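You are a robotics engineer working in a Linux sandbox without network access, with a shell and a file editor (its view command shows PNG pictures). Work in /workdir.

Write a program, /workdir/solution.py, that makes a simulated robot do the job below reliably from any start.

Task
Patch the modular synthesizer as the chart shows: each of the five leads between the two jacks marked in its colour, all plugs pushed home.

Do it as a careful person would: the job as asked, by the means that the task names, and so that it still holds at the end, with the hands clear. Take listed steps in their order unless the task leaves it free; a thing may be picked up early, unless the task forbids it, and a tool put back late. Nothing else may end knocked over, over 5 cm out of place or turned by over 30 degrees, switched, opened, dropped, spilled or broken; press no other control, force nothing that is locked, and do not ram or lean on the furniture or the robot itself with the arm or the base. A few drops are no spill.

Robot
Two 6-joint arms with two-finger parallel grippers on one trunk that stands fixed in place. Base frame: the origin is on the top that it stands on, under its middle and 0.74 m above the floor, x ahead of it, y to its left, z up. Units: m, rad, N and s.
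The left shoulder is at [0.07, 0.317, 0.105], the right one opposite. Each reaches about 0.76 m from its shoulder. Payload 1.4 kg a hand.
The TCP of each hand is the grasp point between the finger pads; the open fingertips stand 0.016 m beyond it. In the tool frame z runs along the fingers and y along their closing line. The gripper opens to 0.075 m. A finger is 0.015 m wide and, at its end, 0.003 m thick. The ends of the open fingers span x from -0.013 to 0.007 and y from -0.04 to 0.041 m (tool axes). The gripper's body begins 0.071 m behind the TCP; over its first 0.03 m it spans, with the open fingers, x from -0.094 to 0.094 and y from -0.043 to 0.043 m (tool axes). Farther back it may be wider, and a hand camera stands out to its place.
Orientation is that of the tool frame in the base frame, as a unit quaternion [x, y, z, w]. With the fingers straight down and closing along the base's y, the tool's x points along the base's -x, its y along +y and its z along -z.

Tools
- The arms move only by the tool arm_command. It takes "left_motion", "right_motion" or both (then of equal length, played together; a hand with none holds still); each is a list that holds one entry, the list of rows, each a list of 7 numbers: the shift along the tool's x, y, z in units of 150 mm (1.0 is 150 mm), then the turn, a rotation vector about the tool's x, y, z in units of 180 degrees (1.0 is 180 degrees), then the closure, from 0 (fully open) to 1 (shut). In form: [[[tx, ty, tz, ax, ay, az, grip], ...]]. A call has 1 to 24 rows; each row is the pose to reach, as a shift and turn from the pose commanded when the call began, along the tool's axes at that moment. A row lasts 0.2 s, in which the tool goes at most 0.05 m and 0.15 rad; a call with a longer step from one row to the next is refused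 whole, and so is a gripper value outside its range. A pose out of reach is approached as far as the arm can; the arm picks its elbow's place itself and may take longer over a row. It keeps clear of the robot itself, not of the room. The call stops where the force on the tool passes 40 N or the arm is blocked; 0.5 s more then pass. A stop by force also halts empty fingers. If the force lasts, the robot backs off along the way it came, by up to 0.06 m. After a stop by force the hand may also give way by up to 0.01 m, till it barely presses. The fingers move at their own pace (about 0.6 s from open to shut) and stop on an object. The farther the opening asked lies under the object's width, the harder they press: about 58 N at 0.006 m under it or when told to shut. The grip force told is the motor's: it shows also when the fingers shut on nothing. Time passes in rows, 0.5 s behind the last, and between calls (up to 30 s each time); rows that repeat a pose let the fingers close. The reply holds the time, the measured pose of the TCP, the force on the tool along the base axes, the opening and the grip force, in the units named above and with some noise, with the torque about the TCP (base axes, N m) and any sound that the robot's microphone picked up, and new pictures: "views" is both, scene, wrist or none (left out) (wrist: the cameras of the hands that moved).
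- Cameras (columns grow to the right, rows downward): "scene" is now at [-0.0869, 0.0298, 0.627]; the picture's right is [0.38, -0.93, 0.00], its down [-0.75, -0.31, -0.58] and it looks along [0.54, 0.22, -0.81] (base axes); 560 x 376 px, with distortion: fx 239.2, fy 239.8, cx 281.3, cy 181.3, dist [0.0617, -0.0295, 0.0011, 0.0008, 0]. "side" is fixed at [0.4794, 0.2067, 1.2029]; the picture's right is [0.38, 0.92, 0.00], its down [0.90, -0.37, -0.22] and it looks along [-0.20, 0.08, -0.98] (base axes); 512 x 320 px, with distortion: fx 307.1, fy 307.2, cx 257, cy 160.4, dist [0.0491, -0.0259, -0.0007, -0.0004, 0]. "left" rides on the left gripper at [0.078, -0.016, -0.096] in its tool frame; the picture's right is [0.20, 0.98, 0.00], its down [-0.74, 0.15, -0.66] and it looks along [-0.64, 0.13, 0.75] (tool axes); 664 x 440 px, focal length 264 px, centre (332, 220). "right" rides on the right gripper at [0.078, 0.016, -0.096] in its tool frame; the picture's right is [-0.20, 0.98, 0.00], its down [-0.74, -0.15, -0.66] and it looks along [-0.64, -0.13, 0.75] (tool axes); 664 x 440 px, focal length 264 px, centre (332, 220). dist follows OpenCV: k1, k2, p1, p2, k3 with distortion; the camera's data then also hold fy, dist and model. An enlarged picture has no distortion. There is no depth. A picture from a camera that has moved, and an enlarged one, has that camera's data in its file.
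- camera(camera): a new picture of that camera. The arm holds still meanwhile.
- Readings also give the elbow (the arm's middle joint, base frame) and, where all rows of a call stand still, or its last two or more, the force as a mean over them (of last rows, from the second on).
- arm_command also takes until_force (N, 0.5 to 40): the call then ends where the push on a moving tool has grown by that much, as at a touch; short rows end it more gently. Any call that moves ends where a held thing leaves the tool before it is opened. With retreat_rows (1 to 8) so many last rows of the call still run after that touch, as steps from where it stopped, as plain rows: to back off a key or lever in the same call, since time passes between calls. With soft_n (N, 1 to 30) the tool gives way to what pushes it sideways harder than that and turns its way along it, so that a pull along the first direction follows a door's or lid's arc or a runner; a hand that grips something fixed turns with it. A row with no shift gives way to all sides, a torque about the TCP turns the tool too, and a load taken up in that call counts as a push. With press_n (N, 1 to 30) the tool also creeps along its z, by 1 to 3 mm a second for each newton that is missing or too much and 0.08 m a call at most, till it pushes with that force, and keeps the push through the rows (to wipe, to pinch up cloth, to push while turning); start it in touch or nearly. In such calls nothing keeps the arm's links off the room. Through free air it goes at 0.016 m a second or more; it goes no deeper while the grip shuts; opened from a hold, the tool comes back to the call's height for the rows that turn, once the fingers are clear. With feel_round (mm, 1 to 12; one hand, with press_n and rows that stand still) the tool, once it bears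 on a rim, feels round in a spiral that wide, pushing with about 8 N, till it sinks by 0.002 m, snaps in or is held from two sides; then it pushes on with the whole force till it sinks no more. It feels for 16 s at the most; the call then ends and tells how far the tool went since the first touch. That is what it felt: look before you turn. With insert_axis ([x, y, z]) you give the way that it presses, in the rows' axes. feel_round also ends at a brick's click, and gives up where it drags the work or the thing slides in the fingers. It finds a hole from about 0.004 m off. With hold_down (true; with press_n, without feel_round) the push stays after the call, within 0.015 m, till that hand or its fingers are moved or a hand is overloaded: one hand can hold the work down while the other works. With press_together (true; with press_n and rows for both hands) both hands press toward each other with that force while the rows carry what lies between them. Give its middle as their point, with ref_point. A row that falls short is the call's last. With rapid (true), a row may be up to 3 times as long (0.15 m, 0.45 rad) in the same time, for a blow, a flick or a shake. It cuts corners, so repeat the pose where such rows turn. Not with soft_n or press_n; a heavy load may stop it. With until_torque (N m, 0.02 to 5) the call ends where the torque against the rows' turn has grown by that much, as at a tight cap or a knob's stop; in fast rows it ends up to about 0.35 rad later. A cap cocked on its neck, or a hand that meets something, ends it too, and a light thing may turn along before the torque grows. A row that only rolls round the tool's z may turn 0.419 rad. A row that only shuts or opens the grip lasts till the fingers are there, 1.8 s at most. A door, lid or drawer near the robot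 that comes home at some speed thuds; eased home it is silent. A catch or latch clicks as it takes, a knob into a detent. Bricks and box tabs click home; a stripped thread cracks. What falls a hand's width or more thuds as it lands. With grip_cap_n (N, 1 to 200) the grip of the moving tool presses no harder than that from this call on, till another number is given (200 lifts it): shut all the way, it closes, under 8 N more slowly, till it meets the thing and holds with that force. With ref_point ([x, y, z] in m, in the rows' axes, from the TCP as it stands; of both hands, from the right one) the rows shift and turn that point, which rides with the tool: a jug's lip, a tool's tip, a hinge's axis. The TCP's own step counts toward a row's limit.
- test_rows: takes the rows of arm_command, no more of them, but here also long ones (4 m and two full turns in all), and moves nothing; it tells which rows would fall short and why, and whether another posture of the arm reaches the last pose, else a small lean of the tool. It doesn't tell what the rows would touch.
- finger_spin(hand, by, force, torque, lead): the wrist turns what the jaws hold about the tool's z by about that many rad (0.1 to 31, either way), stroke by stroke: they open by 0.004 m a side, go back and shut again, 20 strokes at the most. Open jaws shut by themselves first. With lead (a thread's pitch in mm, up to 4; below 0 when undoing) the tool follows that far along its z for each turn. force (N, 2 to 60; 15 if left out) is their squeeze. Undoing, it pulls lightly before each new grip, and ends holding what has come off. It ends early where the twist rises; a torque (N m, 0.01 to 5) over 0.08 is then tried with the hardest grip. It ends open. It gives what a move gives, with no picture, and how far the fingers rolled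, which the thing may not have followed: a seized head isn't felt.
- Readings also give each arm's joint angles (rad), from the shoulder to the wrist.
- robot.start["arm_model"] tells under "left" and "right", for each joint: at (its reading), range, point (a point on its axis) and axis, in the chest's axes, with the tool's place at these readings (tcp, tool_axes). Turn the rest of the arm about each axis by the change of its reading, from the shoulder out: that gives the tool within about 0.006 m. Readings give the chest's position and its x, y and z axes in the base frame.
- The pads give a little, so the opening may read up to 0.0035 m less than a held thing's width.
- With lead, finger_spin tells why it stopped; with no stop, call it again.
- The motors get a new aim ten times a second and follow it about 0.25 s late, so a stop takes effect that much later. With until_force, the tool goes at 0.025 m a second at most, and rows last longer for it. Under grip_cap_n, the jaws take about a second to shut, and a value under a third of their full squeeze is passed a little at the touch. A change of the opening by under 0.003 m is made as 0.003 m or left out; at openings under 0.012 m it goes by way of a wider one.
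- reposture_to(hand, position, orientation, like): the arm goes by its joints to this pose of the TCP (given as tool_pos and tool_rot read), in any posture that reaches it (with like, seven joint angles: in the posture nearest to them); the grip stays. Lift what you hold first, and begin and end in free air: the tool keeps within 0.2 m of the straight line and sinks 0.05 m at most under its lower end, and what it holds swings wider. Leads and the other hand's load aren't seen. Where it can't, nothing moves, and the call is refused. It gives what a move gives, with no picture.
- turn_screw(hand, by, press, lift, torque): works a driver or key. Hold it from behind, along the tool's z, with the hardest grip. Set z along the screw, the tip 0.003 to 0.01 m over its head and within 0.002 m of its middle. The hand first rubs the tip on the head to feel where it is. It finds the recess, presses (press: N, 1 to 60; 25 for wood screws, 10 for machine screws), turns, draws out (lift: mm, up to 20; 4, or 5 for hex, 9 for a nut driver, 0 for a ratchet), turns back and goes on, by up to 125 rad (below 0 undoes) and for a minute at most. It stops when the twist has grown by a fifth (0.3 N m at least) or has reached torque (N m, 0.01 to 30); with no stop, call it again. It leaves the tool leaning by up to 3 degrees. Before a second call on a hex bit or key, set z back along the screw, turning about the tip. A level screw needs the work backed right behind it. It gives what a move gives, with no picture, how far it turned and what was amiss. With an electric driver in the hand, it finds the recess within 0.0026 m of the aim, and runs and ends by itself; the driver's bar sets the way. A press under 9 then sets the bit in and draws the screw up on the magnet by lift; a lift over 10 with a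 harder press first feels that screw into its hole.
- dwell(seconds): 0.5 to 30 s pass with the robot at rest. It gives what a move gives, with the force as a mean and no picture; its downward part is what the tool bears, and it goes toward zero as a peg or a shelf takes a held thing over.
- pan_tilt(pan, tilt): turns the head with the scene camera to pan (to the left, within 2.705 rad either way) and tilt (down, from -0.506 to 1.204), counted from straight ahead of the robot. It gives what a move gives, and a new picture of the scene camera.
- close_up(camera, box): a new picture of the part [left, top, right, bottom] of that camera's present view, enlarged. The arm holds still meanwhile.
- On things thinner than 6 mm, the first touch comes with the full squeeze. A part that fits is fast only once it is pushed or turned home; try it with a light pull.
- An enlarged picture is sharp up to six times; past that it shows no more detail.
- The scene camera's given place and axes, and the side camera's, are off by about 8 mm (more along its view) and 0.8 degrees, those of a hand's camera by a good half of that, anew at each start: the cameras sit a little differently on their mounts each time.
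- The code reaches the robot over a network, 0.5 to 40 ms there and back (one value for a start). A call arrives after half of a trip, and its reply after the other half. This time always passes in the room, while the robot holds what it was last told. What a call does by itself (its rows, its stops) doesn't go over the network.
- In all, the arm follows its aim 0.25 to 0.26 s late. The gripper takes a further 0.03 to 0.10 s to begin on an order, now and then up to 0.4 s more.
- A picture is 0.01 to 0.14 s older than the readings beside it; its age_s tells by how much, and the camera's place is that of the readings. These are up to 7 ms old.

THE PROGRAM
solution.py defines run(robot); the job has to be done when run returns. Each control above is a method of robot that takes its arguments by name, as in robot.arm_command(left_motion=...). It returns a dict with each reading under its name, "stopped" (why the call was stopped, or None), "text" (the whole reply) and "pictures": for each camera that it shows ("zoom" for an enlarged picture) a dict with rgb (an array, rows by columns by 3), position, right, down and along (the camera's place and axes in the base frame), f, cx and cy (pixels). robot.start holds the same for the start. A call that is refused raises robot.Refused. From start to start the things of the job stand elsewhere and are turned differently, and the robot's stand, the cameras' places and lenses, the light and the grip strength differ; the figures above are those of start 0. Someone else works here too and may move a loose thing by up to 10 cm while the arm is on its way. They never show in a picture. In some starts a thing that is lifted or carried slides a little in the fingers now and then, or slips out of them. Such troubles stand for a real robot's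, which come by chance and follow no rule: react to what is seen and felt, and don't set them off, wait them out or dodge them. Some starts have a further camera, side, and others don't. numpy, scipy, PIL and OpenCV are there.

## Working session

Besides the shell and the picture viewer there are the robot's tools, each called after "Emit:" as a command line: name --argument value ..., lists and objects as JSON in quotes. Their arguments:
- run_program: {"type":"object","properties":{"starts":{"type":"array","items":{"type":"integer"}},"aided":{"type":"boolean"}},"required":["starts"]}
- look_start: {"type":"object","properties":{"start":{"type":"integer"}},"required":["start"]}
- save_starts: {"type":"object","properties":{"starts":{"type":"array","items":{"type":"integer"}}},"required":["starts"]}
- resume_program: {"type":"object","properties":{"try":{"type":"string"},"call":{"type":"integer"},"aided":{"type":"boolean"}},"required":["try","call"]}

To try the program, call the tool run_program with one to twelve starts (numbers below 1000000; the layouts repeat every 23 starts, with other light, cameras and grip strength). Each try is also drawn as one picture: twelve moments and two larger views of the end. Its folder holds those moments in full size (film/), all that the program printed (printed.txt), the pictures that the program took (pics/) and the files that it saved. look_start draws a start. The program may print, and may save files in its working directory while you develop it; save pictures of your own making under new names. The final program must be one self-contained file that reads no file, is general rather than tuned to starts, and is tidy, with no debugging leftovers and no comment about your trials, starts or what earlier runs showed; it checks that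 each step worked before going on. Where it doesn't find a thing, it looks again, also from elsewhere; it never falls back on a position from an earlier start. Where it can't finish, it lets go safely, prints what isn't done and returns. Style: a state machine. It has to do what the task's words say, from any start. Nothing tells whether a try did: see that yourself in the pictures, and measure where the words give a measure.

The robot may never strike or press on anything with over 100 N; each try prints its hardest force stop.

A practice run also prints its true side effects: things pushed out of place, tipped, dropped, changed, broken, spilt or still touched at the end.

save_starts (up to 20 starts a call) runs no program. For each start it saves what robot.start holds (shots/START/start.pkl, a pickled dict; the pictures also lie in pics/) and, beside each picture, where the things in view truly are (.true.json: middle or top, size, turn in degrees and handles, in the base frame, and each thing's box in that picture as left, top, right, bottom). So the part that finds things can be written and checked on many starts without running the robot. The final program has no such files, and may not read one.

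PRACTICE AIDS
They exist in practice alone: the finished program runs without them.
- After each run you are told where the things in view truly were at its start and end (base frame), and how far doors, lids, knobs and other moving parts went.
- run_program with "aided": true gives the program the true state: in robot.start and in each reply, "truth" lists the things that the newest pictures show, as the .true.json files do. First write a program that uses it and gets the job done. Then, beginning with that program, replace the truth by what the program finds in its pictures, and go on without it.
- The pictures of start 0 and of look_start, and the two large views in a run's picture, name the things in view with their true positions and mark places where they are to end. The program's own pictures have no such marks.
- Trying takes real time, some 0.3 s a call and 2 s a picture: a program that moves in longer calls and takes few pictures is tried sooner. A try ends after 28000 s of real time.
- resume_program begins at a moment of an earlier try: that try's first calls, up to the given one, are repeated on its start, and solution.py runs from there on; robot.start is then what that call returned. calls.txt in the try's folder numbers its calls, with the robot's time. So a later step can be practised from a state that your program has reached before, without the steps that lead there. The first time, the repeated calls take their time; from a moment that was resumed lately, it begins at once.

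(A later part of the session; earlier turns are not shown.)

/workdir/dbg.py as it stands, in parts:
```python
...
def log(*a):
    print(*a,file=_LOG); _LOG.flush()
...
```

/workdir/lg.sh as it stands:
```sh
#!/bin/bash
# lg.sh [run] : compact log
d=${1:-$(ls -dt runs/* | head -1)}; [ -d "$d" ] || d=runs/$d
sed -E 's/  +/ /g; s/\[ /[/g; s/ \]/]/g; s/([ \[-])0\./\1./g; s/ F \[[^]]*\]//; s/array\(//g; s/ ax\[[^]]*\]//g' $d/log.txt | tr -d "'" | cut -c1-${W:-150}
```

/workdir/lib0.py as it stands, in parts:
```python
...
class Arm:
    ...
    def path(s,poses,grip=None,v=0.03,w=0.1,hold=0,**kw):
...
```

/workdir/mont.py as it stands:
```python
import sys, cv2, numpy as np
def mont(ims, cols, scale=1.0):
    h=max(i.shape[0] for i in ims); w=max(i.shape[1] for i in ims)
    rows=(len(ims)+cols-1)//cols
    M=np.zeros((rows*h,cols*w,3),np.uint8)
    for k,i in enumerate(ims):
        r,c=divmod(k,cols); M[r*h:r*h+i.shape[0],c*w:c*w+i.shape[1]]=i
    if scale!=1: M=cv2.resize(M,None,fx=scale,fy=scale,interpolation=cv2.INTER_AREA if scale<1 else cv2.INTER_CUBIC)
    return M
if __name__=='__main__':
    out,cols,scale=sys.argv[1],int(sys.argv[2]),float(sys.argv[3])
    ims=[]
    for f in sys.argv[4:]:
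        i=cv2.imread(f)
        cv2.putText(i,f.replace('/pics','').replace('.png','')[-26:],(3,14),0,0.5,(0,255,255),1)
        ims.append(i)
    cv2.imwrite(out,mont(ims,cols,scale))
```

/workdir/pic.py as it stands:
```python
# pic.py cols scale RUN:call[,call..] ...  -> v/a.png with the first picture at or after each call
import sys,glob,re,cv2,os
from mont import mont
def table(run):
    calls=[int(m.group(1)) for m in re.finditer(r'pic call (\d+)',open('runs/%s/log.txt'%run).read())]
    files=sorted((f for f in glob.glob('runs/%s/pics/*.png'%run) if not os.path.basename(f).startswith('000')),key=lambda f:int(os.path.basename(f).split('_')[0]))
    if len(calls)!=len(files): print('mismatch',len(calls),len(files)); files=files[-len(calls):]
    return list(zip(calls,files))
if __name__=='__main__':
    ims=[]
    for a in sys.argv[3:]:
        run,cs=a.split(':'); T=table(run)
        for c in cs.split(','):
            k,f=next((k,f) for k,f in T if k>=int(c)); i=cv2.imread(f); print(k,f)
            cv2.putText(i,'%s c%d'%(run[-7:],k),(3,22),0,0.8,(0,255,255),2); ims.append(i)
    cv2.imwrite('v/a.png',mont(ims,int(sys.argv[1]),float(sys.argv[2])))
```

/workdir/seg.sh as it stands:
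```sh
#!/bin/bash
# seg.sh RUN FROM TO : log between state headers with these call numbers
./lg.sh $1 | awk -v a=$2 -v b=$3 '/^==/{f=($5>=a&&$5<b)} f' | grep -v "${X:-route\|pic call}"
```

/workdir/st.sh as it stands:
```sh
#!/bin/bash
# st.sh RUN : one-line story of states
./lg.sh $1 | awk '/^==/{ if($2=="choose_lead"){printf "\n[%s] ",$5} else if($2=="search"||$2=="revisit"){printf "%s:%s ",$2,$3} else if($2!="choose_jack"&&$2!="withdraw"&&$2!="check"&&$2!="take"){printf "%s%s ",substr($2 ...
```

```bash
cd /workdir; ls runs/034_start23/film | tail -4; python3 - <<'E'
import cv2,glob,os
from mont import mont
ims=[]
for s in (23,24):
    fs=sorted(glob.glob('runs/034_start%d/pics/*.png'%s),key=lambda f:int(os.path.basename(f).split('_')[0]))
    ims.append(cv2.imread(fs[-1])); print(fs[-1])
    fs=sorted(glob.glob('runs/034_start%d/film/*'%s)); print(fs[-3:])
cv2.imwrite('v/a.png',mont(ims,2,1.3))
E
```

```text
08_672s.png
09_826s.png
10_965s.png
11_1164s.png
runs/034_start23/pics/1282_zoom.png
['runs/034_start23/film/09_826s.png', 'runs/034_start23/film/10_965s.png', 'runs/034_start23/film/11_1164s.png']
runs/034_start24/pics/1060_zoom.png
['runs/034_start24/film/09_740s.png', 'runs/034_start24/film/10_865s.png', 'runs/034_start24/film/11_993s.png']
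```

View /workdir/v/a.png

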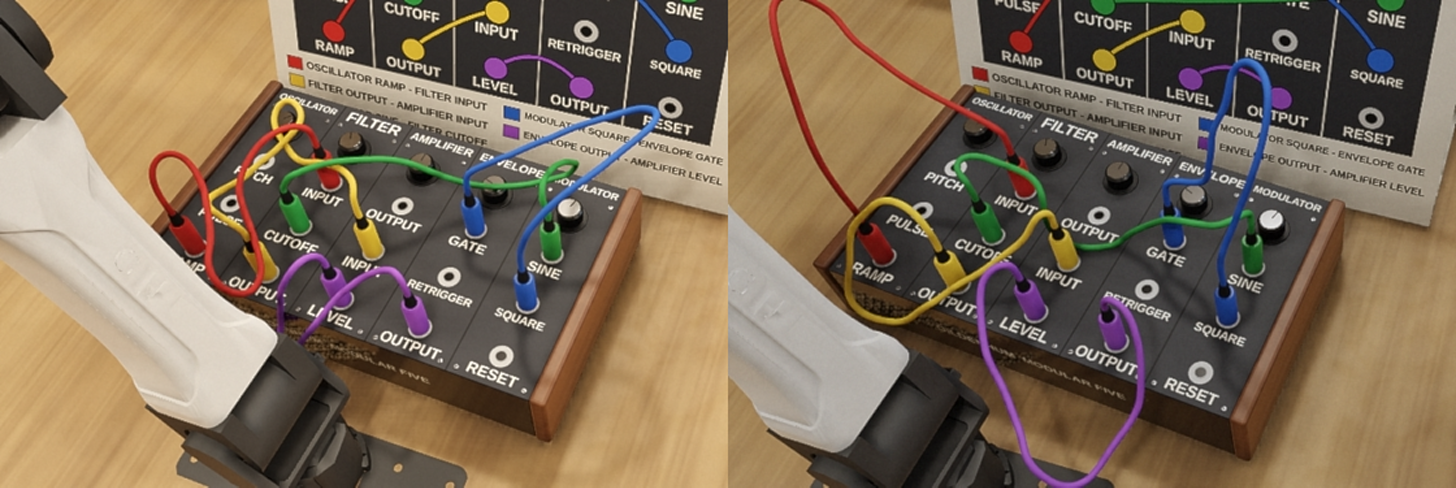

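```bash
cd /workdir; ls runs/034_start23/ | grep -v state_; python3 - <<'E'
import cv2,glob,os
from mont import mont
ims=[]
for s in (23,24):
    i=cv2.imread('runs/034_start%d/film.png'%s); print(i.shape); h=i.shape[0]
    ims.append(i[int(h*0.58):])
import numpy as np
cv2.imwrite('v/a.png',np.vstack(ims))
E
grep -l "still touched" -r runs/*/printed.txt runs/*/*.txt 2>/dev/null | head
```

```text
calls.txt
film
film.png
log.txt
pics
printed.txt
solution.py
(1000, 1280, 3)
(1000, 1280, 3)
```

View /workdir/v/a.png

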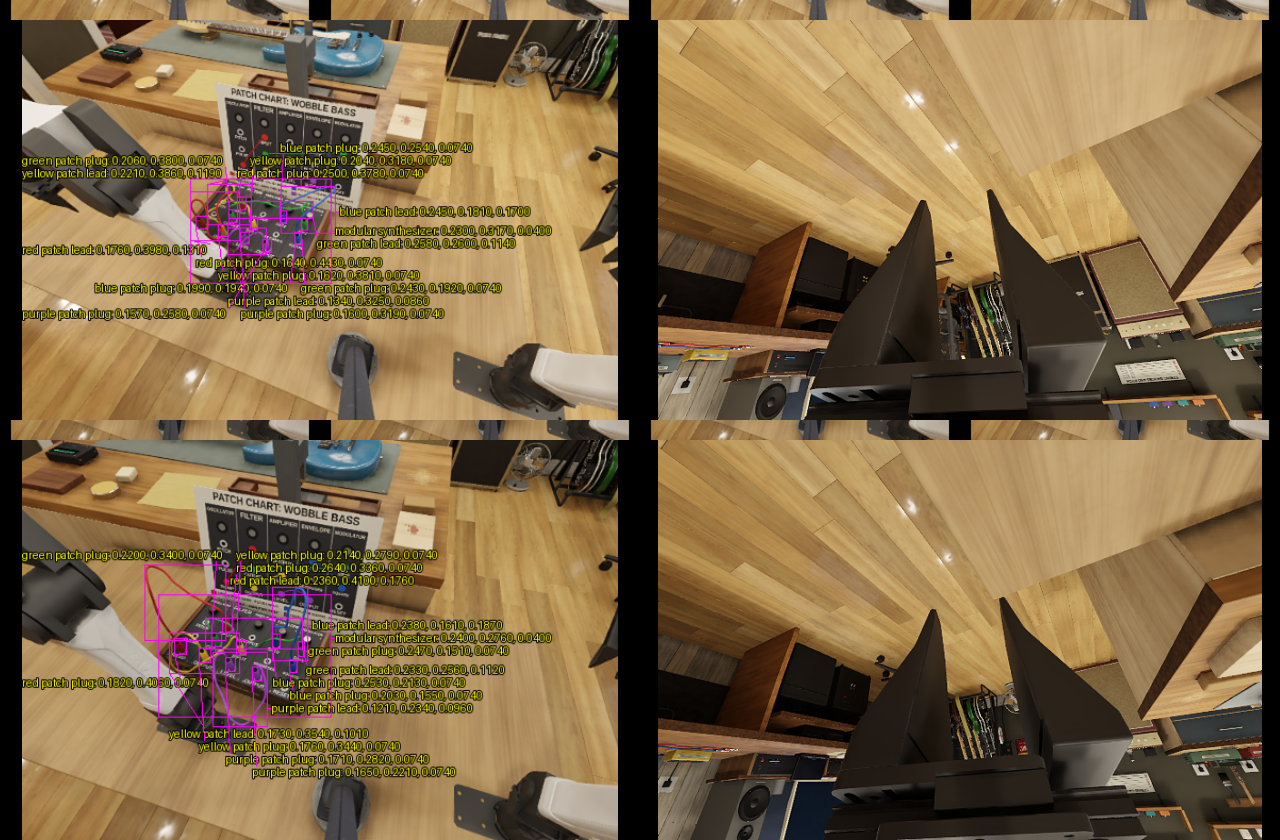

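```bash
cd /workdir; cat > s2.sh <<'E'
#!/bin/bash
./st.sh $1 | sed 's/search://g; s/appr clos/ac/g; s/alig ente regr pres lift/OK/g; s/ carr / /g; s/reco lift/rl/g' | tr '\n' ' ' | sed 's/ \+/ /g'; echo
E
chmod +x s2.sh; for s in 28 32 29; do echo "--- $s"; ./s2.sh 034_start$s; done
```

```text
--- 28
surv [4] yellow ac turn24 turn38 lay_38 ac turn58 turn74 take82 OK [113] yellow ac turn129 turn160 take179 alig ente regr pres free lift [238] revisit:yellow regr free lift [283] revisit:yellow regr regr <<the plug has left the jack>> rl [306] insp [311] yellow ac ac ac ac ac ac ac ac ac ac appr <<too many tries to reach the >> rl [530] insp [535] yellow appr yellow appr ac ac ac ac ac ac ac ac appr <<too many tries to reach the >> rl [761] insp [766] purple ac lay_778 ac turn808 turn826 take834 alig ente regr regr <<the plug has left the jack>> rl [861] insp [868] purple ac turn886 turn903 take909 alig ente regr regr <<the plug has left the jack>> rl [936] insp [943] purple ac ac ac ac ac ac ac ac ac ac appr <<too many tries to reach the >> rl [1198] insp [1207] purple ac ac ac appr ac ac appr ac <<row 2 : the held thing left >> rl [1346] insp [1354] purple ac ac ac ac ac appr ac ac ac ac appr <<too many tries to reach the >> rl [1585] insp [1595] green ac turn1611 turn1630 take1636 OK [1665] green ac turn1682 turn1712 take1727 OK [1763] blue ac ac turn1793 turn1826 take1839 OK [1868] blue ac turn1888 turn1922 take1938 OK [1975] red ac turn2001 turn2025 take2035 OK [2068] red ac turn2087 turn2120 take2138 alig ente regr regr <<the plug has left the jack>> rl [2172] insp [2178] blue ac appr blue appr blue appr appr blue appr appr blue appr blue appr 
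--- 32
surv [4] yellow ac turn24 turn46 take52 OK [85] yellow ac turn101 turn123 take131 OK [164] purple ac lay_177 ac turn217 turn245 take262 OK [296] purple ac turn319 turn341 turn361 take382 alig ente feel regr pres regr pres lift [435] green ac turn464 turn491 take507 OK [542] green ac turn576 turn600 take617 OK [652] blue ac turn671 turn706 <<SNAG>> reco <<SNAG>> rl [724] insp [754] blue ac turn796 turn819 <<SNAG>> reco <<SNAG>> rl <<SNAG>> shed <<SNAG>> shed lift [849] insp [884] blue ac turn926 turn946 lay_946 <<SNAG>> reco <<SNAG>> rl [966] insp [997] red ac turn1012 turn1040 take1053 OK [1086] red ac turn1111 turn1136 take1152 OK [1184] blue ac turn1232 turn1251 lay_1251 appr ac turn1291 turn1313 take1324 OK <<SNAG>> shed <<SNAG>> shed lift [1370] insp [1404] blue <<no plug found that can be ta>> rl [1476] insp [1479] blue <<no plug found that can be ta>> rl [1565] insp [1568] fini 
--- 29
surv [4] yellow ac lay_16 ac turn43 turn66 take73 OK [101] yellow ac turn116 turn142 take156 OK [190] purple ac turn208 turn238 take251 OK [283] purple ac turn306 turn342 take363 OK [394] green ac turn423 turn452 take468 OK [506] green ac turn536 turn564 take582 OK [615] blue ac turn632 turn664 <<SNAG>> reco lay_670 lift [680] insp [698] blue ac turn739 turn761 <<SNAG>> reco <<SNAG>> rl <<SNAG>> shed <<SNAG>> shed lift [790] insp [823] blue ac turn863 turn888 lay_888 ac turn928 turn951 take963 OK [994] blue ac turn1014 turn1042 turn1058 turn1077 take1097 OK <<SNAG>> shed <<SNAG>> shed lift [1143] insp <<SNAG>> shed <<SNAG>> shed <<SNAG>> shed lift <<SNAG>> shed lift [1184] insp [1221] red ac turn1235 turn1266 take1279 OK [1313] red ac turn1341 turn1365 take1380 OK [1412] insp [1431] fini 
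```

```bash
cd /workdir; W=135 X="route\| T t" ./seg.sh 034_start28 179 306 | cut -c1-150 | grep -v "^ l t" | head -90
```

```text
== take_aim yellow call 179 t198
 pic call 180 close_up left (y, [.125, .351, .124], 5) (y, [.167, .295, .074], 0)
 held yellow [.0013 . .0114] dir124 pitch0 s0.87 tip [.001 .0005 .0589]
 pic call 181 camera left (y, [.125, .351, .124], 5) (y, [.167, .295, .074], 0)
 panel [.1654 .3089 .0647] [2. -.1 -1.6] 5
== align yellow call 181 t198
 pic call 185 camera left (y, [.126, .361, .111], 2) (y, [.167, .295, .074], 0)
 panel [.1648 .3081 .0628] [2.2 -.2 -1.8] 5
 tip [.6 1.3 7.6] tilt [.2 .1] k0.0
 pic call 187 camera left (y, [.126, .36, .109], 2) (y, [.167, .295, .074], 0)
 panel [.1647 .3082 .0627] [2.4 .1 -1.6] 5
 tip [.1 .3 4.7] tilt [.1 -.4] k0.0
== enter yellow call 187 t202
 tip [1.3 .4 -11.8] tilt [.3 -.1] k0.0
 pic call 191 camera left (y, [.127, .364, .082], 1) (y, [.167, .295, .074], 0)
 panel [.1641 .3068 .0633] [2.2 .1 -1.6] 4
 tip [1.2 4.5 -22.3] tilt [.2 .9] k0.0
== check yellow call 191 t207
 pic call 193 camera left (y, [.122, .356, .083], 20) (y, [.167, .295, .074], 0)
 panel [.1638 .3069 .0633] [2.2 .1 -1.8] 4
 standing (1, 2) rise .0077 s0.22
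== regrip yellow call 193 t208
== press yellow call 197 t211
== check yellow call 200 t214
 pic call 202 camera left (y, [.119, .356, .068], 19) (y, [.167, .295, .074], 0)
 panel [.1636 .3066 .0624] [2.3 .2 -1.7] 3
 standing (1, 2) rise .0209 s0.06
 cords [(-25, .4, 40)]
== free_cord yellow call 202 t215
 pic call 224 camera left (y, [.121, .394, .008], 82) (y, [.167, .295, .074], 0)
 panel [.1707 .3003 .0649] [1.1 -1.7 -1.6] 9
== lift_clear yellow call 231 t239
 pic call 238 close_up scene (y, [.118, .382, .008], 85) (y, [.167, .295, .074], 0)
== choose_lead yellow call 238 t244
== revisit yellow call 238 t244
 settle
 pic call 253 camera left (y, [.118, .382, .008], 85) (y, [.167, .295, .074], 0)
 panel [.1664 .3102 .0664] [1.8 .1 -1.5] 4
== check yellow call 254 t257
 pic call 256 camera left (y, [.118, .382, .008], 85) (y, [.167, .295, .074], 0)
 panel [.1636 .3078 .0627] [2.2 .2 -1.7] 4
 standing (1, 2) rise .0294 s0.19
== regrip yellow call 256 t258
== check yellow call 260 t262
 pic call 262 camera left (y, [.118, .382, .008], 85) (y, [.167, .295, .074], 0)
 panel [.1629 .3077 .0624] [2.2 .3 -1.6] 3
 standing (1, 2) rise .0012 s0.19
 cords [(-80, .0, -170), (80, .4, -10)]
== free_cord yellow call 262 t262
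 pic call 269 camera left (y, [.118, .382, .008], 85) (y, [.167, .295, .074], 0)
 panel [.1653 .3091 .0636] [2.3 -. -1.6] 3
== lift_clear yellow call 276 t275
 pic call 283 close_up scene (y, [.118, .382, .008], 85) (y, [.167, .295, .074], 0)
== choose_lead yellow call 283 t280
== revisit yellow call 283 t280
 settle
 pic call 290 camera left (y, [.118, .382, .008], 85) (y, [.167, .295, .074], 0)
 panel [.1638 .311 .0667] [1.7 .6 -1.5] 4
== check yellow call 291 t286
 pic call 293 camera left (y, [.118, .382, .008], 85) (y, [.167, .295, .074], 0)
 panel [.1615 .3095 .0635] [2.2 .7 -1.7] 4
 standing (1, 2) rise -.0012 s0.15
== regrip yellow call 293 t288
== check yellow call 297 t291
 pic call 299 camera left (y, [.118, .382, .008], 85) (y, [.167, .295, .074], 0)
 panel [.1607 .308 .0616] [2.2 .9 -1.6] 4
 standing (1, 2) rise -.0024 s0.12
 cords [(-99, .2, 20)]
== regrip yellow call 299 t292
HITCH the plug has left the jack
== recover yellow call 303 t296
== lift_clear yellow call 304 t297
 pic call 306 close_up scene (y, [.118, .382, .008], 85) (y, [.167, .295, .074], 0)
```

```bash
cd /workdir; W=150 X="route\| T t" ./seg.sh 034_start28 0 20 | head -12;  W=150 X="route\| T t" ./seg.sh 034_start28 74 113 | grep "panel\|=="; python3 pic.py 2 1.2 034_start28:1,84
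```

```text
== survey None call 0 t0
 pic call 4 close_up scene
 panel [.185 .2919 .0846] [.1 .7 -1.5] 15
== choose_lead None call 4 t7
== search yellow call 4 t7
 pic call 5 close_up scene (y, [.238, -.15, .007], 90) (y, [.277, -.14, .007], 90)
 loose [yellow [.2665 -.1556 .0075] dir105 pitch-93 s0.92, yellow [.2273 -.1669 .0075] dir105 pitch-92 s0.91]
 grip (left, True, .051, [10.0, 10.0], yellow [.2665 -.1556 .0075] dir105 pitch-93 s0.92, [-.1 , -.29, -.95]), 99)
== approach yellow call 5 t7
 pic call 15 close_up left (y, [.238, -.15, .007], 90) (y, [.277, -.14, .007], 90)
 fingers [3.5 -3. -9.9]
 loose [yellow [.2755 -.1627 .0167] dir106 pitch-100 s0.92]
== turn_plug yellow call 74 t94
== carry yellow call 74 t94
== take_aim yellow call 82 t104
 panel [.1705 .2985 .0655] [.7 -1.4 -1.7] 8
== align yellow call 84 t104
 panel [.1703 .2992 .0662] [.8 -1.3 -1.6] 6
 panel [.1701 .2989 .0659] [.7 -1.4 -1.8] 6
 panel [.1702 .2994 .0659] [.8 -1.3 -1.8] 6
== enter yellow call 92 t109
 panel [.1698 .2995 .066] [.8 -1.4 -1.6] 6
== check yellow call 96 t113
 panel [.1697 .299 .0658] [.7 -1.4 -1.5] 6
== regrip yellow call 98 t114
== press yellow call 102 t117
== check yellow call 109 t126
 panel [.1677 .2991 .0649] [.9 -1.2 -1.7] 5
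== withdraw yellow call 111 t127
== lift_clear yellow call 111 t127
4 runs/034_start28/pics/005_zoom.png
84 runs/034_start28/pics/101_left.png
```

View /workdir/v/a.png

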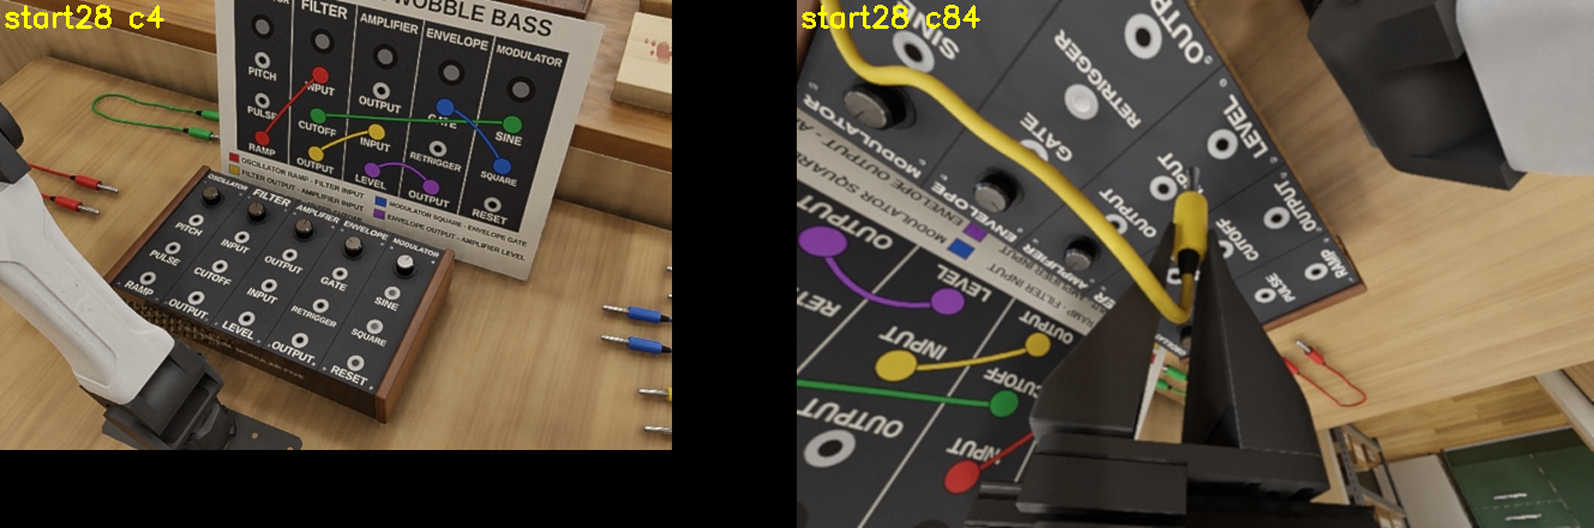

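```bash
cd /workdir; W=150 X="pic call" ./seg.sh 034_start32 706 724 | head -40; python3 pic.py 3 0.8 034_start32:640,703,753 034_start29:614,662,697
```

```text
== turn_plug blue call 706 t699
 stance (3, 0) r0.206 pitch11 .22 95
 stance (3, 0) r0.206 pitch7 .22 95
== carry blue call 706 t699
 route 19 gap .030 top .27
 l T t701.2 p [.25 .068 .105] z [.03 .03 -1.] f92 err [4.1 -7.3 -18.5] o .0125 58.7
 l T t702.1 p [.242 .078 .097] z [-.01 .09 -1.] f92 err [.4 -4.4 .3] o .0125 58.7
 settle
HITCH SNAG
== recover blue call 709 t703
 l t703.6 p [.242 .077 .096] z [-.01 .09 -1.] f92 err [-.1 -.6 -1.3] o .0125 59.1
 l T t704.3 p [.244 .074 .104] z [-.01 .07 -1.] f92 err [1.9 -4.3 -8.4] o .0125 59.1
 l T t705.1 p [.248 .068 .108] z [-.03 .05 -1.] f92 err [5.2 -10.2 -18.9] o .0125 59.5
 l T t706.2 p [.242 .077 .094] z [-.02 .08 -1.] f92 err [-.3 -.9 -3.1] o .0125 58.8
 settle
HITCH SNAG
== recover blue call 714 t707
 l T t707.7 p [.242 .077 .086] z [-.02 .08 -1.] f92 err [. . 2.] o .0125 59.1
 l t708.6 p [.242 .077 .083] z [-.02 .08 -1.] f92 err [. .4 -.5] o .0325 .1
== lift_clear blue call 716 t709
 l T t709.4 p [.242 .077 .102] z [-.02 .09 -1.] f92 err [-.1 .4 -1.9] o .0325 .0
 l T t710.1 p [.243 .079 .122] z [-.02 .09 -1.] f92 err [.6 1.9 -2.2] o .0325 .0
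 l T t710.8 p [.242 .078 .143] z [.01 .04 -1.] f92 err [-.1 .8 -1.] o .0325 .1
 l T t711.6 p [.242 .078 .162] z [.04 -. -1.] f92 err [-.2 1.5 -1.5] o .0325 .0
 l T t712.3 p [.241 .078 .183] z [.09 -.09 -.99] f92 err [-.8 .7 -1.1] o .0325 .1
 l T t713.0 p [.242 .078 .203] z [.12 -.13 -.98] f92 err [-.2 .6 -1.1] o .0325 .0
646 runs/034_start32/pics/693_left.png
703 runs/034_start32/pics/751_zoom.png
754 runs/034_start32/pics/802_zoom.png
615 runs/034_start29/pics/665_zoom.png
664 runs/034_start29/pics/715_zoom.png
698 runs/034_start29/pics/750_zoom.png
```

View /workdir/v/a.png

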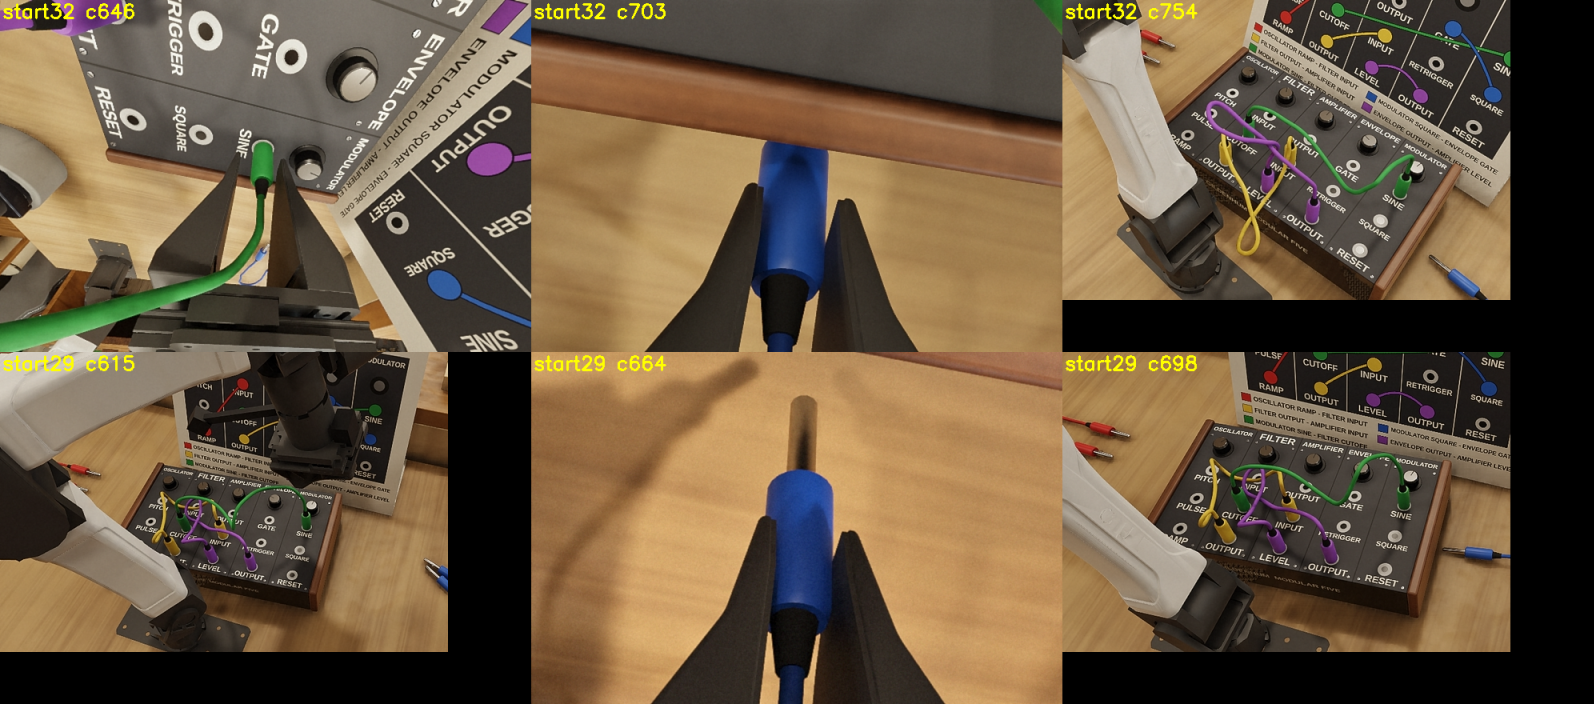

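```bash
cd /workdir; W=150 X="route" ./seg.sh 034_start32 652 706 | grep "==\|pic call\|pivot\|grip\|wall" | head -24; ./lg.sh 034_start32 | grep "pic call 7[25][0-9] \|pic call 8[0-4][0-9] " | head; ls runs/034_start32/film runs/034_start29/film
```

```text
== choose_lead green call 652 t646
== search blue call 652 t646
 pic call 653 pan_tilt (b, [.346, -.122, .007], 90) (b, [.386, -.122, .007], 90)
 pic call 654 close_up scene (b, [.346, -.122, .007], 90) (b, [.386, -.122, .007], 90)
 grip (left, True, .051, [10.0, 10.0], blue [.3888 -.1284 .0053] dir89 pitch89 s1.00, [.27, -.14, -.95]), 87)
== approach blue call 654 t648
 pic call 662 close_up left (b, [.346, -.122, .007], 90) (b, [.386, -.122, .007], 90)
 grip (left, True, .051, [10.0, 10.0], blue [.3909 -.1346 .0045] dir86 pitch145 s0.78, [.12, -.28, -.95]), 84)
== close_in blue call 662 t658
 pic call 664 close_up left (b, [.346, -.122, .007], 90) (b, [.386, -.122, .007], 90)
== take blue call 666 t662
== choose_jack blue call 670 t666
 pic call 671 close_up left (b, [.342, -.113, .007], 90) (b, [.378, -.107, .059], 90)
== turn_plug blue call 671 t666
 pivot ([.24 , .112, .031]), push, 93, slant, 74, [-30., 7.]), L0.052, strain .000 w-20)
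 pic call 694 close_up left (b, [.333, -.03, .007], 90) (b, [.238, .077, .042], 76)
 wall 1.8 slant 74
 pic call 701 close_up left (b, [.334, -.023, .008], 85) (b, [.239, .094, .058], 27)
 pic call 703 close_up left (b, [.335, -.021, .008], 85) (b, [.238, .1, .057], 17)
 pic call 706 close_up left (b, [.334, -.023, .008], 83) (b, [.239, .076, .056], 18)
 pic call 723 pan_tilt (b, [.336, -.029, .007], 90) (b, [.248, .061, .008], 82)
 pic call 724 close_up scene (b, [.336, -.029, .007], 90) (b, [.248, .061, .008], 82)
 pic call 754 close_up scene (b, [.336, -.029, .007], 90) (b, [.248, .061, .008], 82)
 pic call 755 pan_tilt (b, [.336, -.029, .007], 90) (b, [.248, .061, .008], 82)
 pic call 756 close_up scene (b, [.336, -.029, .007], 90) (b, [.248, .061, .008], 82)
 pic call 807 close_up left (b, [.336, -.023, .007], 90) (b, [.239, .082, .053], 55)
 pic call 814 close_up left (b, [.337, -.017, .007], 90) (b, [.24, .097, .063], 23)
 pic call 816 close_up left (b, [.338, -.016, .007], 90) (b, [.239, .101, .062], 16)
 pic call 819 close_up left (b, [.338, -.017, .007], 89) (b, [.239, .081, .061], 17)
 pic call 834 pan_tilt (b, [.337, -.023, .007], 90) (b, [.258, .059, .008], 82)
runs/034_start29/film:
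00_0s.png
01_50s.png
02_96s.png
03_150s.png
04_231s.png
05_357s.png
06_488s.png
07_635s.png
08_782s.png
09_961s.png
10_1181s.png
11_1388s.png

runs/034_start32/film:
00_0s.png
01_67s.png
02_133s.png
03_247s.png
04_436s.png
05_542s.png
06_715s.png
07_935s.png
08_1200s.png
09_1342s.png
10_1440s.png
11_1553s.png
```

```bash
cd /workdir; python3 pic.py 3 0.9 034_start32:723,756,834 034_start29:679,700,789
```

```text
723 runs/034_start32/pics/771_scene.png
756 runs/034_start32/pics/804_zoom.png
834 runs/034_start32/pics/883_scene.png
680 runs/034_start29/pics/732_zoom.png
728 runs/034_start29/pics/781_zoom.png
790 runs/034_start29/pics/844_zoom.png
```

View /workdir/v/a.png

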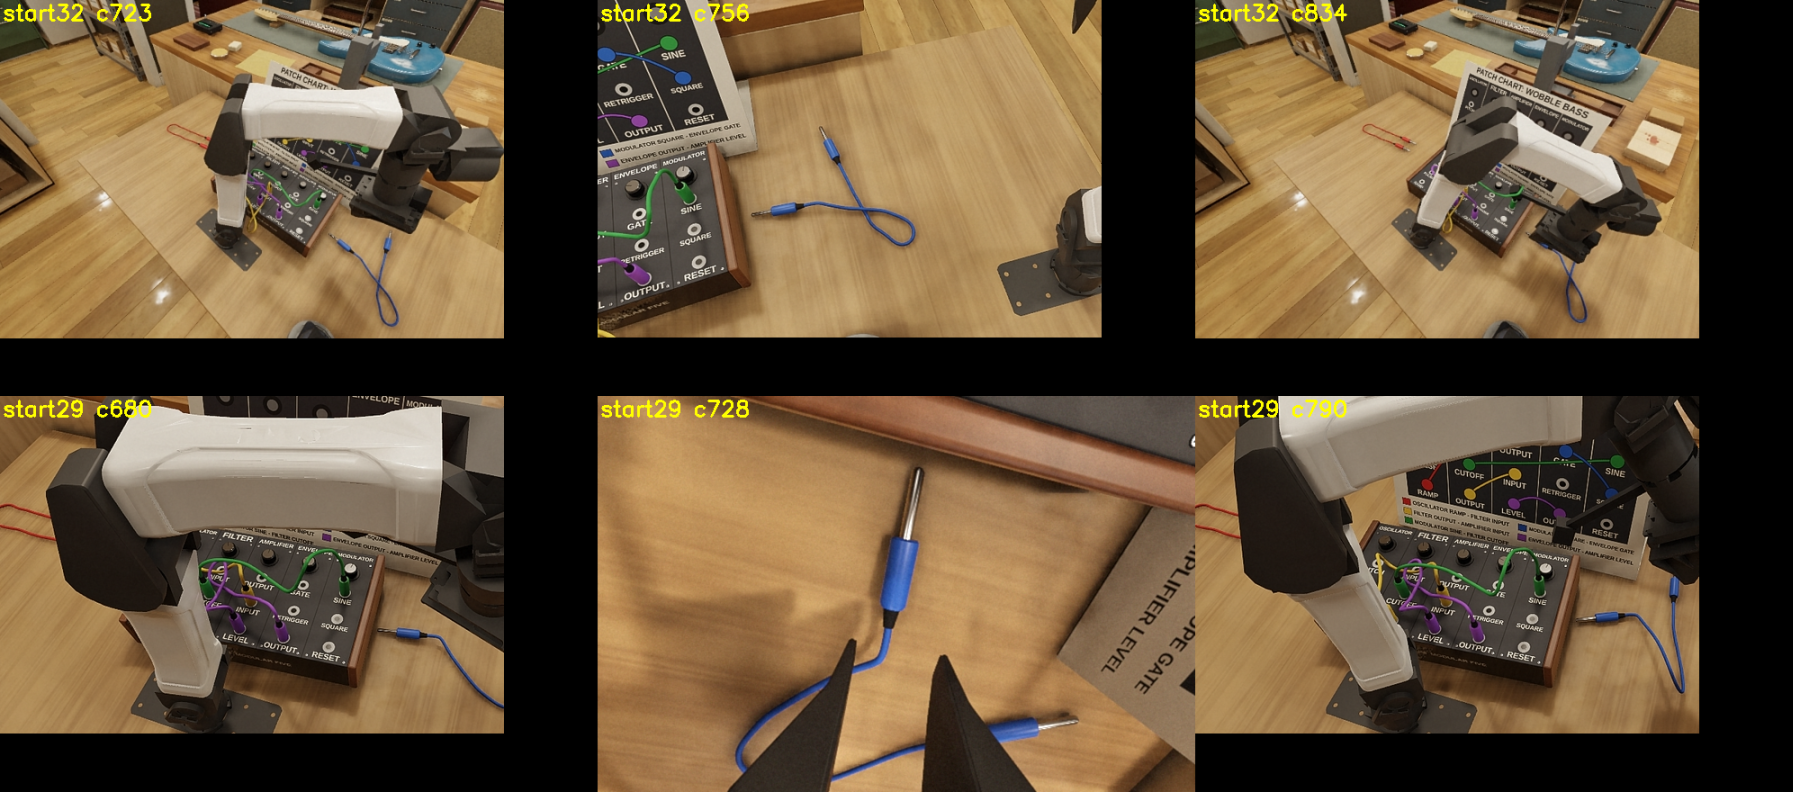

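```bash
cd /workdir; for d in runs/033_* runs/034_*; do ./s2.sh $d | grep -o "\(turn[0-9]* \|OK \|insp \|lay_[0-9]* \|rl \|free \|ac \|:[a-z]* \)\?<<SNAG>>[^[]*" | sed "s/^/${d:9}: /"; done | sed 's/<<SNAG>>/S/g' | cut -c1-90;  W=120 X="route\|pic call" ./seg.sh 034_start32 1350 1370 | head -36; python3 pic.py 3 0.9 034_start32:1350,1404,1425,1440,1455,1470
```

```text
start10: turn757 S reco lay_762 lift 
start14: OK S shed lift S shed lift S shed lift 
start14: S shed lift 
start14: S shed lift S shed S shed lift 
start14: free S shed S shed lift 
start19: turn111 S reco lay_119 lift 
start4: turn952 S reco lay_960 lift 
start4: turn1023 S reco lay_1031 lift 
start4: turn1338 S reco lay_1345 lift 
start23: OK S shed S shed lift 
start23: turn707 S reco S rl S shed lift 
start25: rl S shed S shed lift 
start29: turn664 S reco lay_670 lift 
start29: turn761 S reco S rl S shed S shed lift 
start29: OK S shed S shed lift 
start29: insp S shed S shed S shed lift S shed lift 
start30: S shed lift 
start32: turn706 S reco S rl 
start32: turn819 S reco S rl S shed S shed lift 
start32: lay_946 S reco S rl 
start32: OK S shed S shed lift 
== shed blue call 1355 t1303
 l T t1303.8 p [.232 .213 .141] z [.04 . -1.] f-161 err [3.1 1.3 .8] o .0256 .0
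 l T t1304.5 p [.209 .204 .142] z [-.03 -.07 -1.] f-162 err [3.4 .9 .9] o .0256 .1
 l T t1305.2 p [.188 .198 .142] z [-.08 -.14 -.99] f-162 err [6.5 2.1 -.4] o .0256 .1
 l T t1306.0 p [.176 .191 .14] z [-.11 -.2 -.97] f-164 err [17.1 3. -4.7] o .0256 .0
 l T t1307.3 p [.228 .212 .139] z [.03 -. -1.] f-161 err [-1. -.1 -1.4] o .0256 .0
 settle
HITCH SNAG
== shed blue call 1361 t1308
 l T t1308.8 p [.248 .217 .136] z [.14 .03 -.99] f-162 err [-. -.9 1.1] o .0256 .1
 l T t1309.5 p [.269 .224 .133] z [.25 .06 -.97] f-163 err [1.2 -.3 -.1] o .0256 .1
 l T t1310.3 p [.287 .23 .135] z [.36 .1 -.93] f-162 err [-. .4 .5] o .0256 .1
 l T t1311.1 p [.305 .236 .14] z [.45 .14 -.88] f-162 err [-.5 -.2 1.4] o .0256 .0
 l T t1311.8 p [.323 .242 .146] z [.54 .18 -.82] f-161 err [-.8 -.5 1.3] o .0256 .0
== lift_clear blue call 1366 t1312
 l T t1312.6 p [.323 .242 .165] z [.55 .18 -.82] f-161 err [. -.5 .4] o .0256 .2
 l T t1313.3 p [.324 .244 .185] z [.55 .18 -.82] f-161 err [.5 1.1 .] o .0256 .1
 l T t1314.0 p [.324 .244 .204] z [.55 .18 -.82] f-161 err [.1 1.3 -.9] o .0256 .1
1354 runs/034_start32/pics/1408_scene.png
1404 runs/034_start32/pics/1458_zoom.png
1433 runs/034_start32/pics/1487_zoom.png
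1445 runs/034_start32/pics/1499_zoom.png
1460 runs/034_start32/pics/1515_zoom.png
1471 runs/034_start32/pics/1526_zoom.png
```

View /workdir/v/a.png

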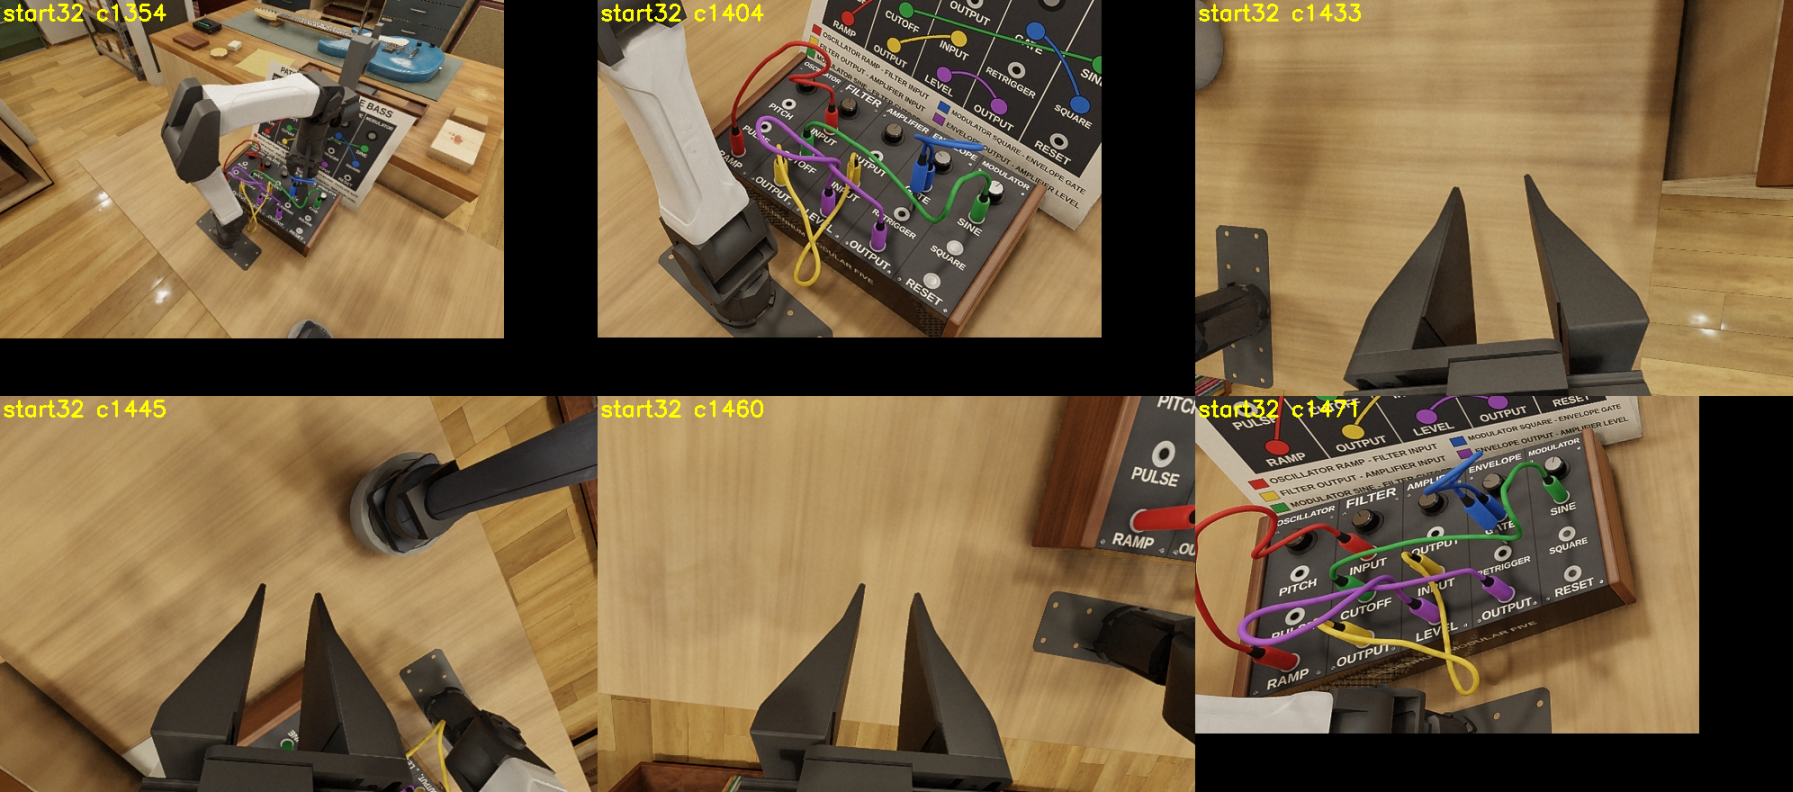

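```bash
cd /workdir; W=150 X="route\| T t" ./seg.sh 034_start29 590 615 | grep -v "^ tip" | cut -c1-140| tail -26; ./lg.sh 034_start29 | grep -n "standing (4, 0)" | head -20; grep -c snap runs/034_start29/log.txt
```

```text
 l t594.9 p [.259 .167 .118] z [-.06 -.11 -.99] f88 err [1.5 .4 -.4] o .0123 53.9
 pic call 596 camera left (g, [.198, .345, .074], 0) (g, [.256, .163, .085], 0)
 panel [.2074 .2897 .0678] [.5 2.7 2.3] 5
== check green call 596 t595
 l t596.0 p [.258 .168 .118] z [-.06 -.1 -.99] f88 err [.6 1.4 -.6] o .0262 .1
 pic call 598 camera left (g, [.198, .345, .074], 0) (g, [.256, .163, .085], 0)
 panel [.2077 .2897 .0677] [.5 2.7 2.3] 4
 standing (4, 0) rise .0118 s0.95
== regrip green call 598 t596
 l t597.4 p [.258 .168 .111] z [-.05 -.07 -1.] f88 err [-.6 .2 .7] o .0262 .0
 l t598.2 p [.259 .169 .11] z [-.05 -.06 -1.] f88 err [-.1 .2 .1] o .0262 .1
 l t599.5 p [.259 .169 .109] z [-.05 -.06 -1.] f88 err [-.2 .4 .] o .0126 54.0
== press green call 602 t600
 l t601.1 p [.259 .169 .107] z [-.05 -.06 -1.] f88 err [6.5 1.2 14.9] o .0126 54.5
 l t602.0 p [.259 .168 .101] z [-.06 -.05 -1.] f88 err [10.6 .5 15.8] o .0126 54.5
 l t603.0 p [.258 .168 .097] z [-.06 -.05 -1.] f88 err [11.1 .1 17.4] o .0126 54.3 heard: snap
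 l t604.1 p [.258 .168 .097] z [-.06 -.06 -1.] f88 err [15.2 .1 26.8] o .0126 54.1
 l t606.5 p [.259 .169 .098] z [-.06 -.05 -1.] f88 err [1.4 .5 -3.7] o .0126 54.8
== check green call 607 t606
 l t607.4 p [.257 .17 .098] z [-.07 -.04 -1.] f88 err [-.1 1.7 -3.6] o .0266 .0
 pic call 609 camera left (g, [.198, .345, .074], 0) (g, [.256, .163, .074], 0)
 panel [.2081 .29 .0683] [.6 2.8 2.4] 4
 standing (4, 0) rise .0001 s0.97
== withdraw green call 609 t607
== lift_clear green call 609 t607
 pic call 615 close_up scene (g, [.198, .345, .074], 0) (g, [.256, .163, .074], 0)
913: standing (4, 0) rise .0118 s0.95
928: standing (4, 0) rise .0001 s0.97
1062: standing (4, 0) rise -.0002 s0.80
1239: standing (4, 0) rise .0015 s0.80
1800: standing (4, 0) rise .0017 s0.80
2128: standing (4, 0) rise .0016 s0.80
10
```

```bash
cd /workdir; cat > t37.py <<'E'
import re,glob,sys,numpy as np
for d in sorted(glob.glob('runs/03[34]_*')):
    if d.endswith('28'): continue
    L=open(d+'/log.txt').read().split('\n== ')
    blocks=[b for b in L if b.startswith('inspect')]
    for b in blocks[-2:]:
        r=re.findall(r'standing \((\d), (\d)\) rise (\S+) s(\S+)',b)
        print(d[9:],' '.join('%s%s:%4.1f/%02d'%(c,w,float(x)*1e3,float(s)*100) for c,w,x,s in r))
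E
python3 t37.py
```

```text
start10 12: 1.2/84 21: 1.3/79 22: 1.3/94 32: 1.1/88 11: 0.3/94 40: 0.8/79 30: 0.0/00 41: 0.0/00 02: 0.0/00 10: 0.0/00
start10 12: 1.3/83 21: 1.3/76 22: 1.4/94 32: 0.9/86 11: 0.7/92 40: 1.0/66 30: 1.3/78 41: 1.1/79 02: 1.1/56 10: 4.1/56
start13 12: 0.8/79 21: 1.1/82 22: 0.9/79 32: 0.8/90 11: 0.4/88 40: 0.9/60 30: 1.2/94 41: 0.8/92 02:15.6/09 10: 0.9/78
start13 12: 1.0/81 21: 1.0/81 22: 1.1/78 32: 0.9/91 11: 0.5/89 40: 1.1/60 30: 1.3/93 41: 0.7/91 02: 0.7/97 10: 0.9/77
start14 12: 1.3/89 21: 1.3/76 22: 1.0/83 32: 0.9/92 11: 1.0/81 40: 1.5/78 30: 1.2/81 41: 1.0/80 02: 1.1/59 10: 1.2/67
start14 12: 1.5/84 21: 1.5/78 22: 1.4/83 32: 1.1/88 11: 1.4/80 40: 1.0/77 30: 1.1/83 41: 0.8/80 02: 1.3/79 10: 1.3/70
start19 12: 0.0/00 21: 1.3/79 22: 0.0/00 32: 0.0/00 11: 0.0/00 40: 0.0/00 30: 0.0/00 41: 0.0/00 02: 0.0/00 10: 0.0/00
start19 12: 1.1/84 21: 1.8/47 22: 1.1/87 32: 0.2/38 11: 0.9/89 40: 1.3/83 30: 1.2/54 41: 1.3/74 02: 0.8/97 10: 0.7/60
start4 12:-0.1/76 21: 0.0/59 22: 0.5/90 32: 0.2/78 11:-0.2/92 40:-0.1/56 30: 0.2/64 41:-0.1/77 02: 0.0/00 10: 0.2/72
start4 12: 0.0/76 21: 0.6/54 22: 0.5/88 32: 0.4/77 11:-0.3/92 40:-0.2/57 30: 0.1/62 41:-0.2/78 02: 0.5/97 10: 0.5/69
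start8 12: 0.6/86 21: 0.5/81 22: 0.0/00 32: 0.0/00 11: 0.0/00 40: 0.0/00 30: 0.0/00 41: 0.0/00 02: 0.0/00 10: 0.0/00
start8 12: 0.5/85 21: 0.6/50 22: 0.5/95 32: 0.4/92 11: 0.2/92 40: 0.4/84 30: 0.2/81 41: 0.3/83 02: 0.5/100 10: 0.9/76
start23 12: 0.8/89 21: 1.2/87 22: 1.0/76 32: 1.0/86 11: 0.8/93 40: 1.8/84 30: 0.0/00 41: 0.0/00 02: 0.0/00 10: 0.0/00
start23 12: 0.8/64 21: 1.1/84 22: 0.9/80 32: 0.9/90 11: 0.7/94 40: 1.5/82 30: 0.9/91 41: 0.9/77 02: 0.9/87 10: 1.0/64
start24 12: 0.8/76 21: 1.0/84 22: 0.9/86 32: 1.0/79 11: 0.9/92 40: 1.1/80 30: 0.8/71 41: 0.8/83 02: 1.0/95 10: 1.1/56
start25 12: 1.2/82 21: 1.4/74 22: 1.0/92 32: 1.1/76 11: 0.0/00 40: 0.0/00 30:-0.0/00 41: 0.0/00 02:-0.0/00 10: 0.0/00
start25 12: 0.9/82 21: 1.1/75 22: 1.0/86 32: 1.1/60 11: 0.6/91 40: 0.8/63 30: 0.7/55 41: 0.6/73 02: 1.4/74 10: 1.6/27
start26 12: 0.5/81 21: 0.9/44 22: 0.1/90 32: 0.8/81 11: 0.0/69 40: 0.5/83 30: 1.3/78 41: 0.0/00 02: 0.0/00 10: 0.0/00
start26 12: 0.2/84 21:17.2/27 22: 0.3/91 32: 0.1/88 11:-0.2/70 40: 0.5/81 30: 0.8/70 41: 0.5/76 02: 0.7/96 10: 0.6/77
start29 12:-0.1/88 21: 0.1/45 22:-0.1/95 32: 0.5/81 11: 0.2/91 40: 1.7/80 30:-0.5/69 41:-0.2/77 02: 0.0/00 10:-50.0/00
start29 12:-0.1/89 21: 0.1/45 22:-0.0/95 32: 0.4/84 11: 0.1/86 40: 1.6/80 30:-0.3/69 41:-0.2/76 02: 0.4/99 10: 0.4/64
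start30 12: 0.8/84 21: 0.9/80 22: 0.0/00 32: 1.0/77 11: 0.0/00 40: 0.0/00 30: 0.0/00 41: 0.0/00 02: 0.0/00 10: 0.0/00
start30 12: 1.0/84 21: 1.4/50 22: 0.8/66 32: 0.7/83 11: 0.5/90 40: 0.7/48 30: 1.1/56 41: 0.5/72 02: 1.5/97 10: 0.6/45
start32 12:-0.1/67 21:-0.5/43 22: 0.2/79 32: 0.2/91 11: 3.6/51 40: 0.6/83 30: 0.3/46 41: 0.0/00 02: 0.7/98 10: 1.4/68
start32 12:-0.1/66 21:-0.1/45 22: 0.2/81 32: 0.5/88 11: 1.2/50 40: 0.5/83 30: 0.4/45 41: 0.0/00 02: 0.8/96 10: 1.5/62
```

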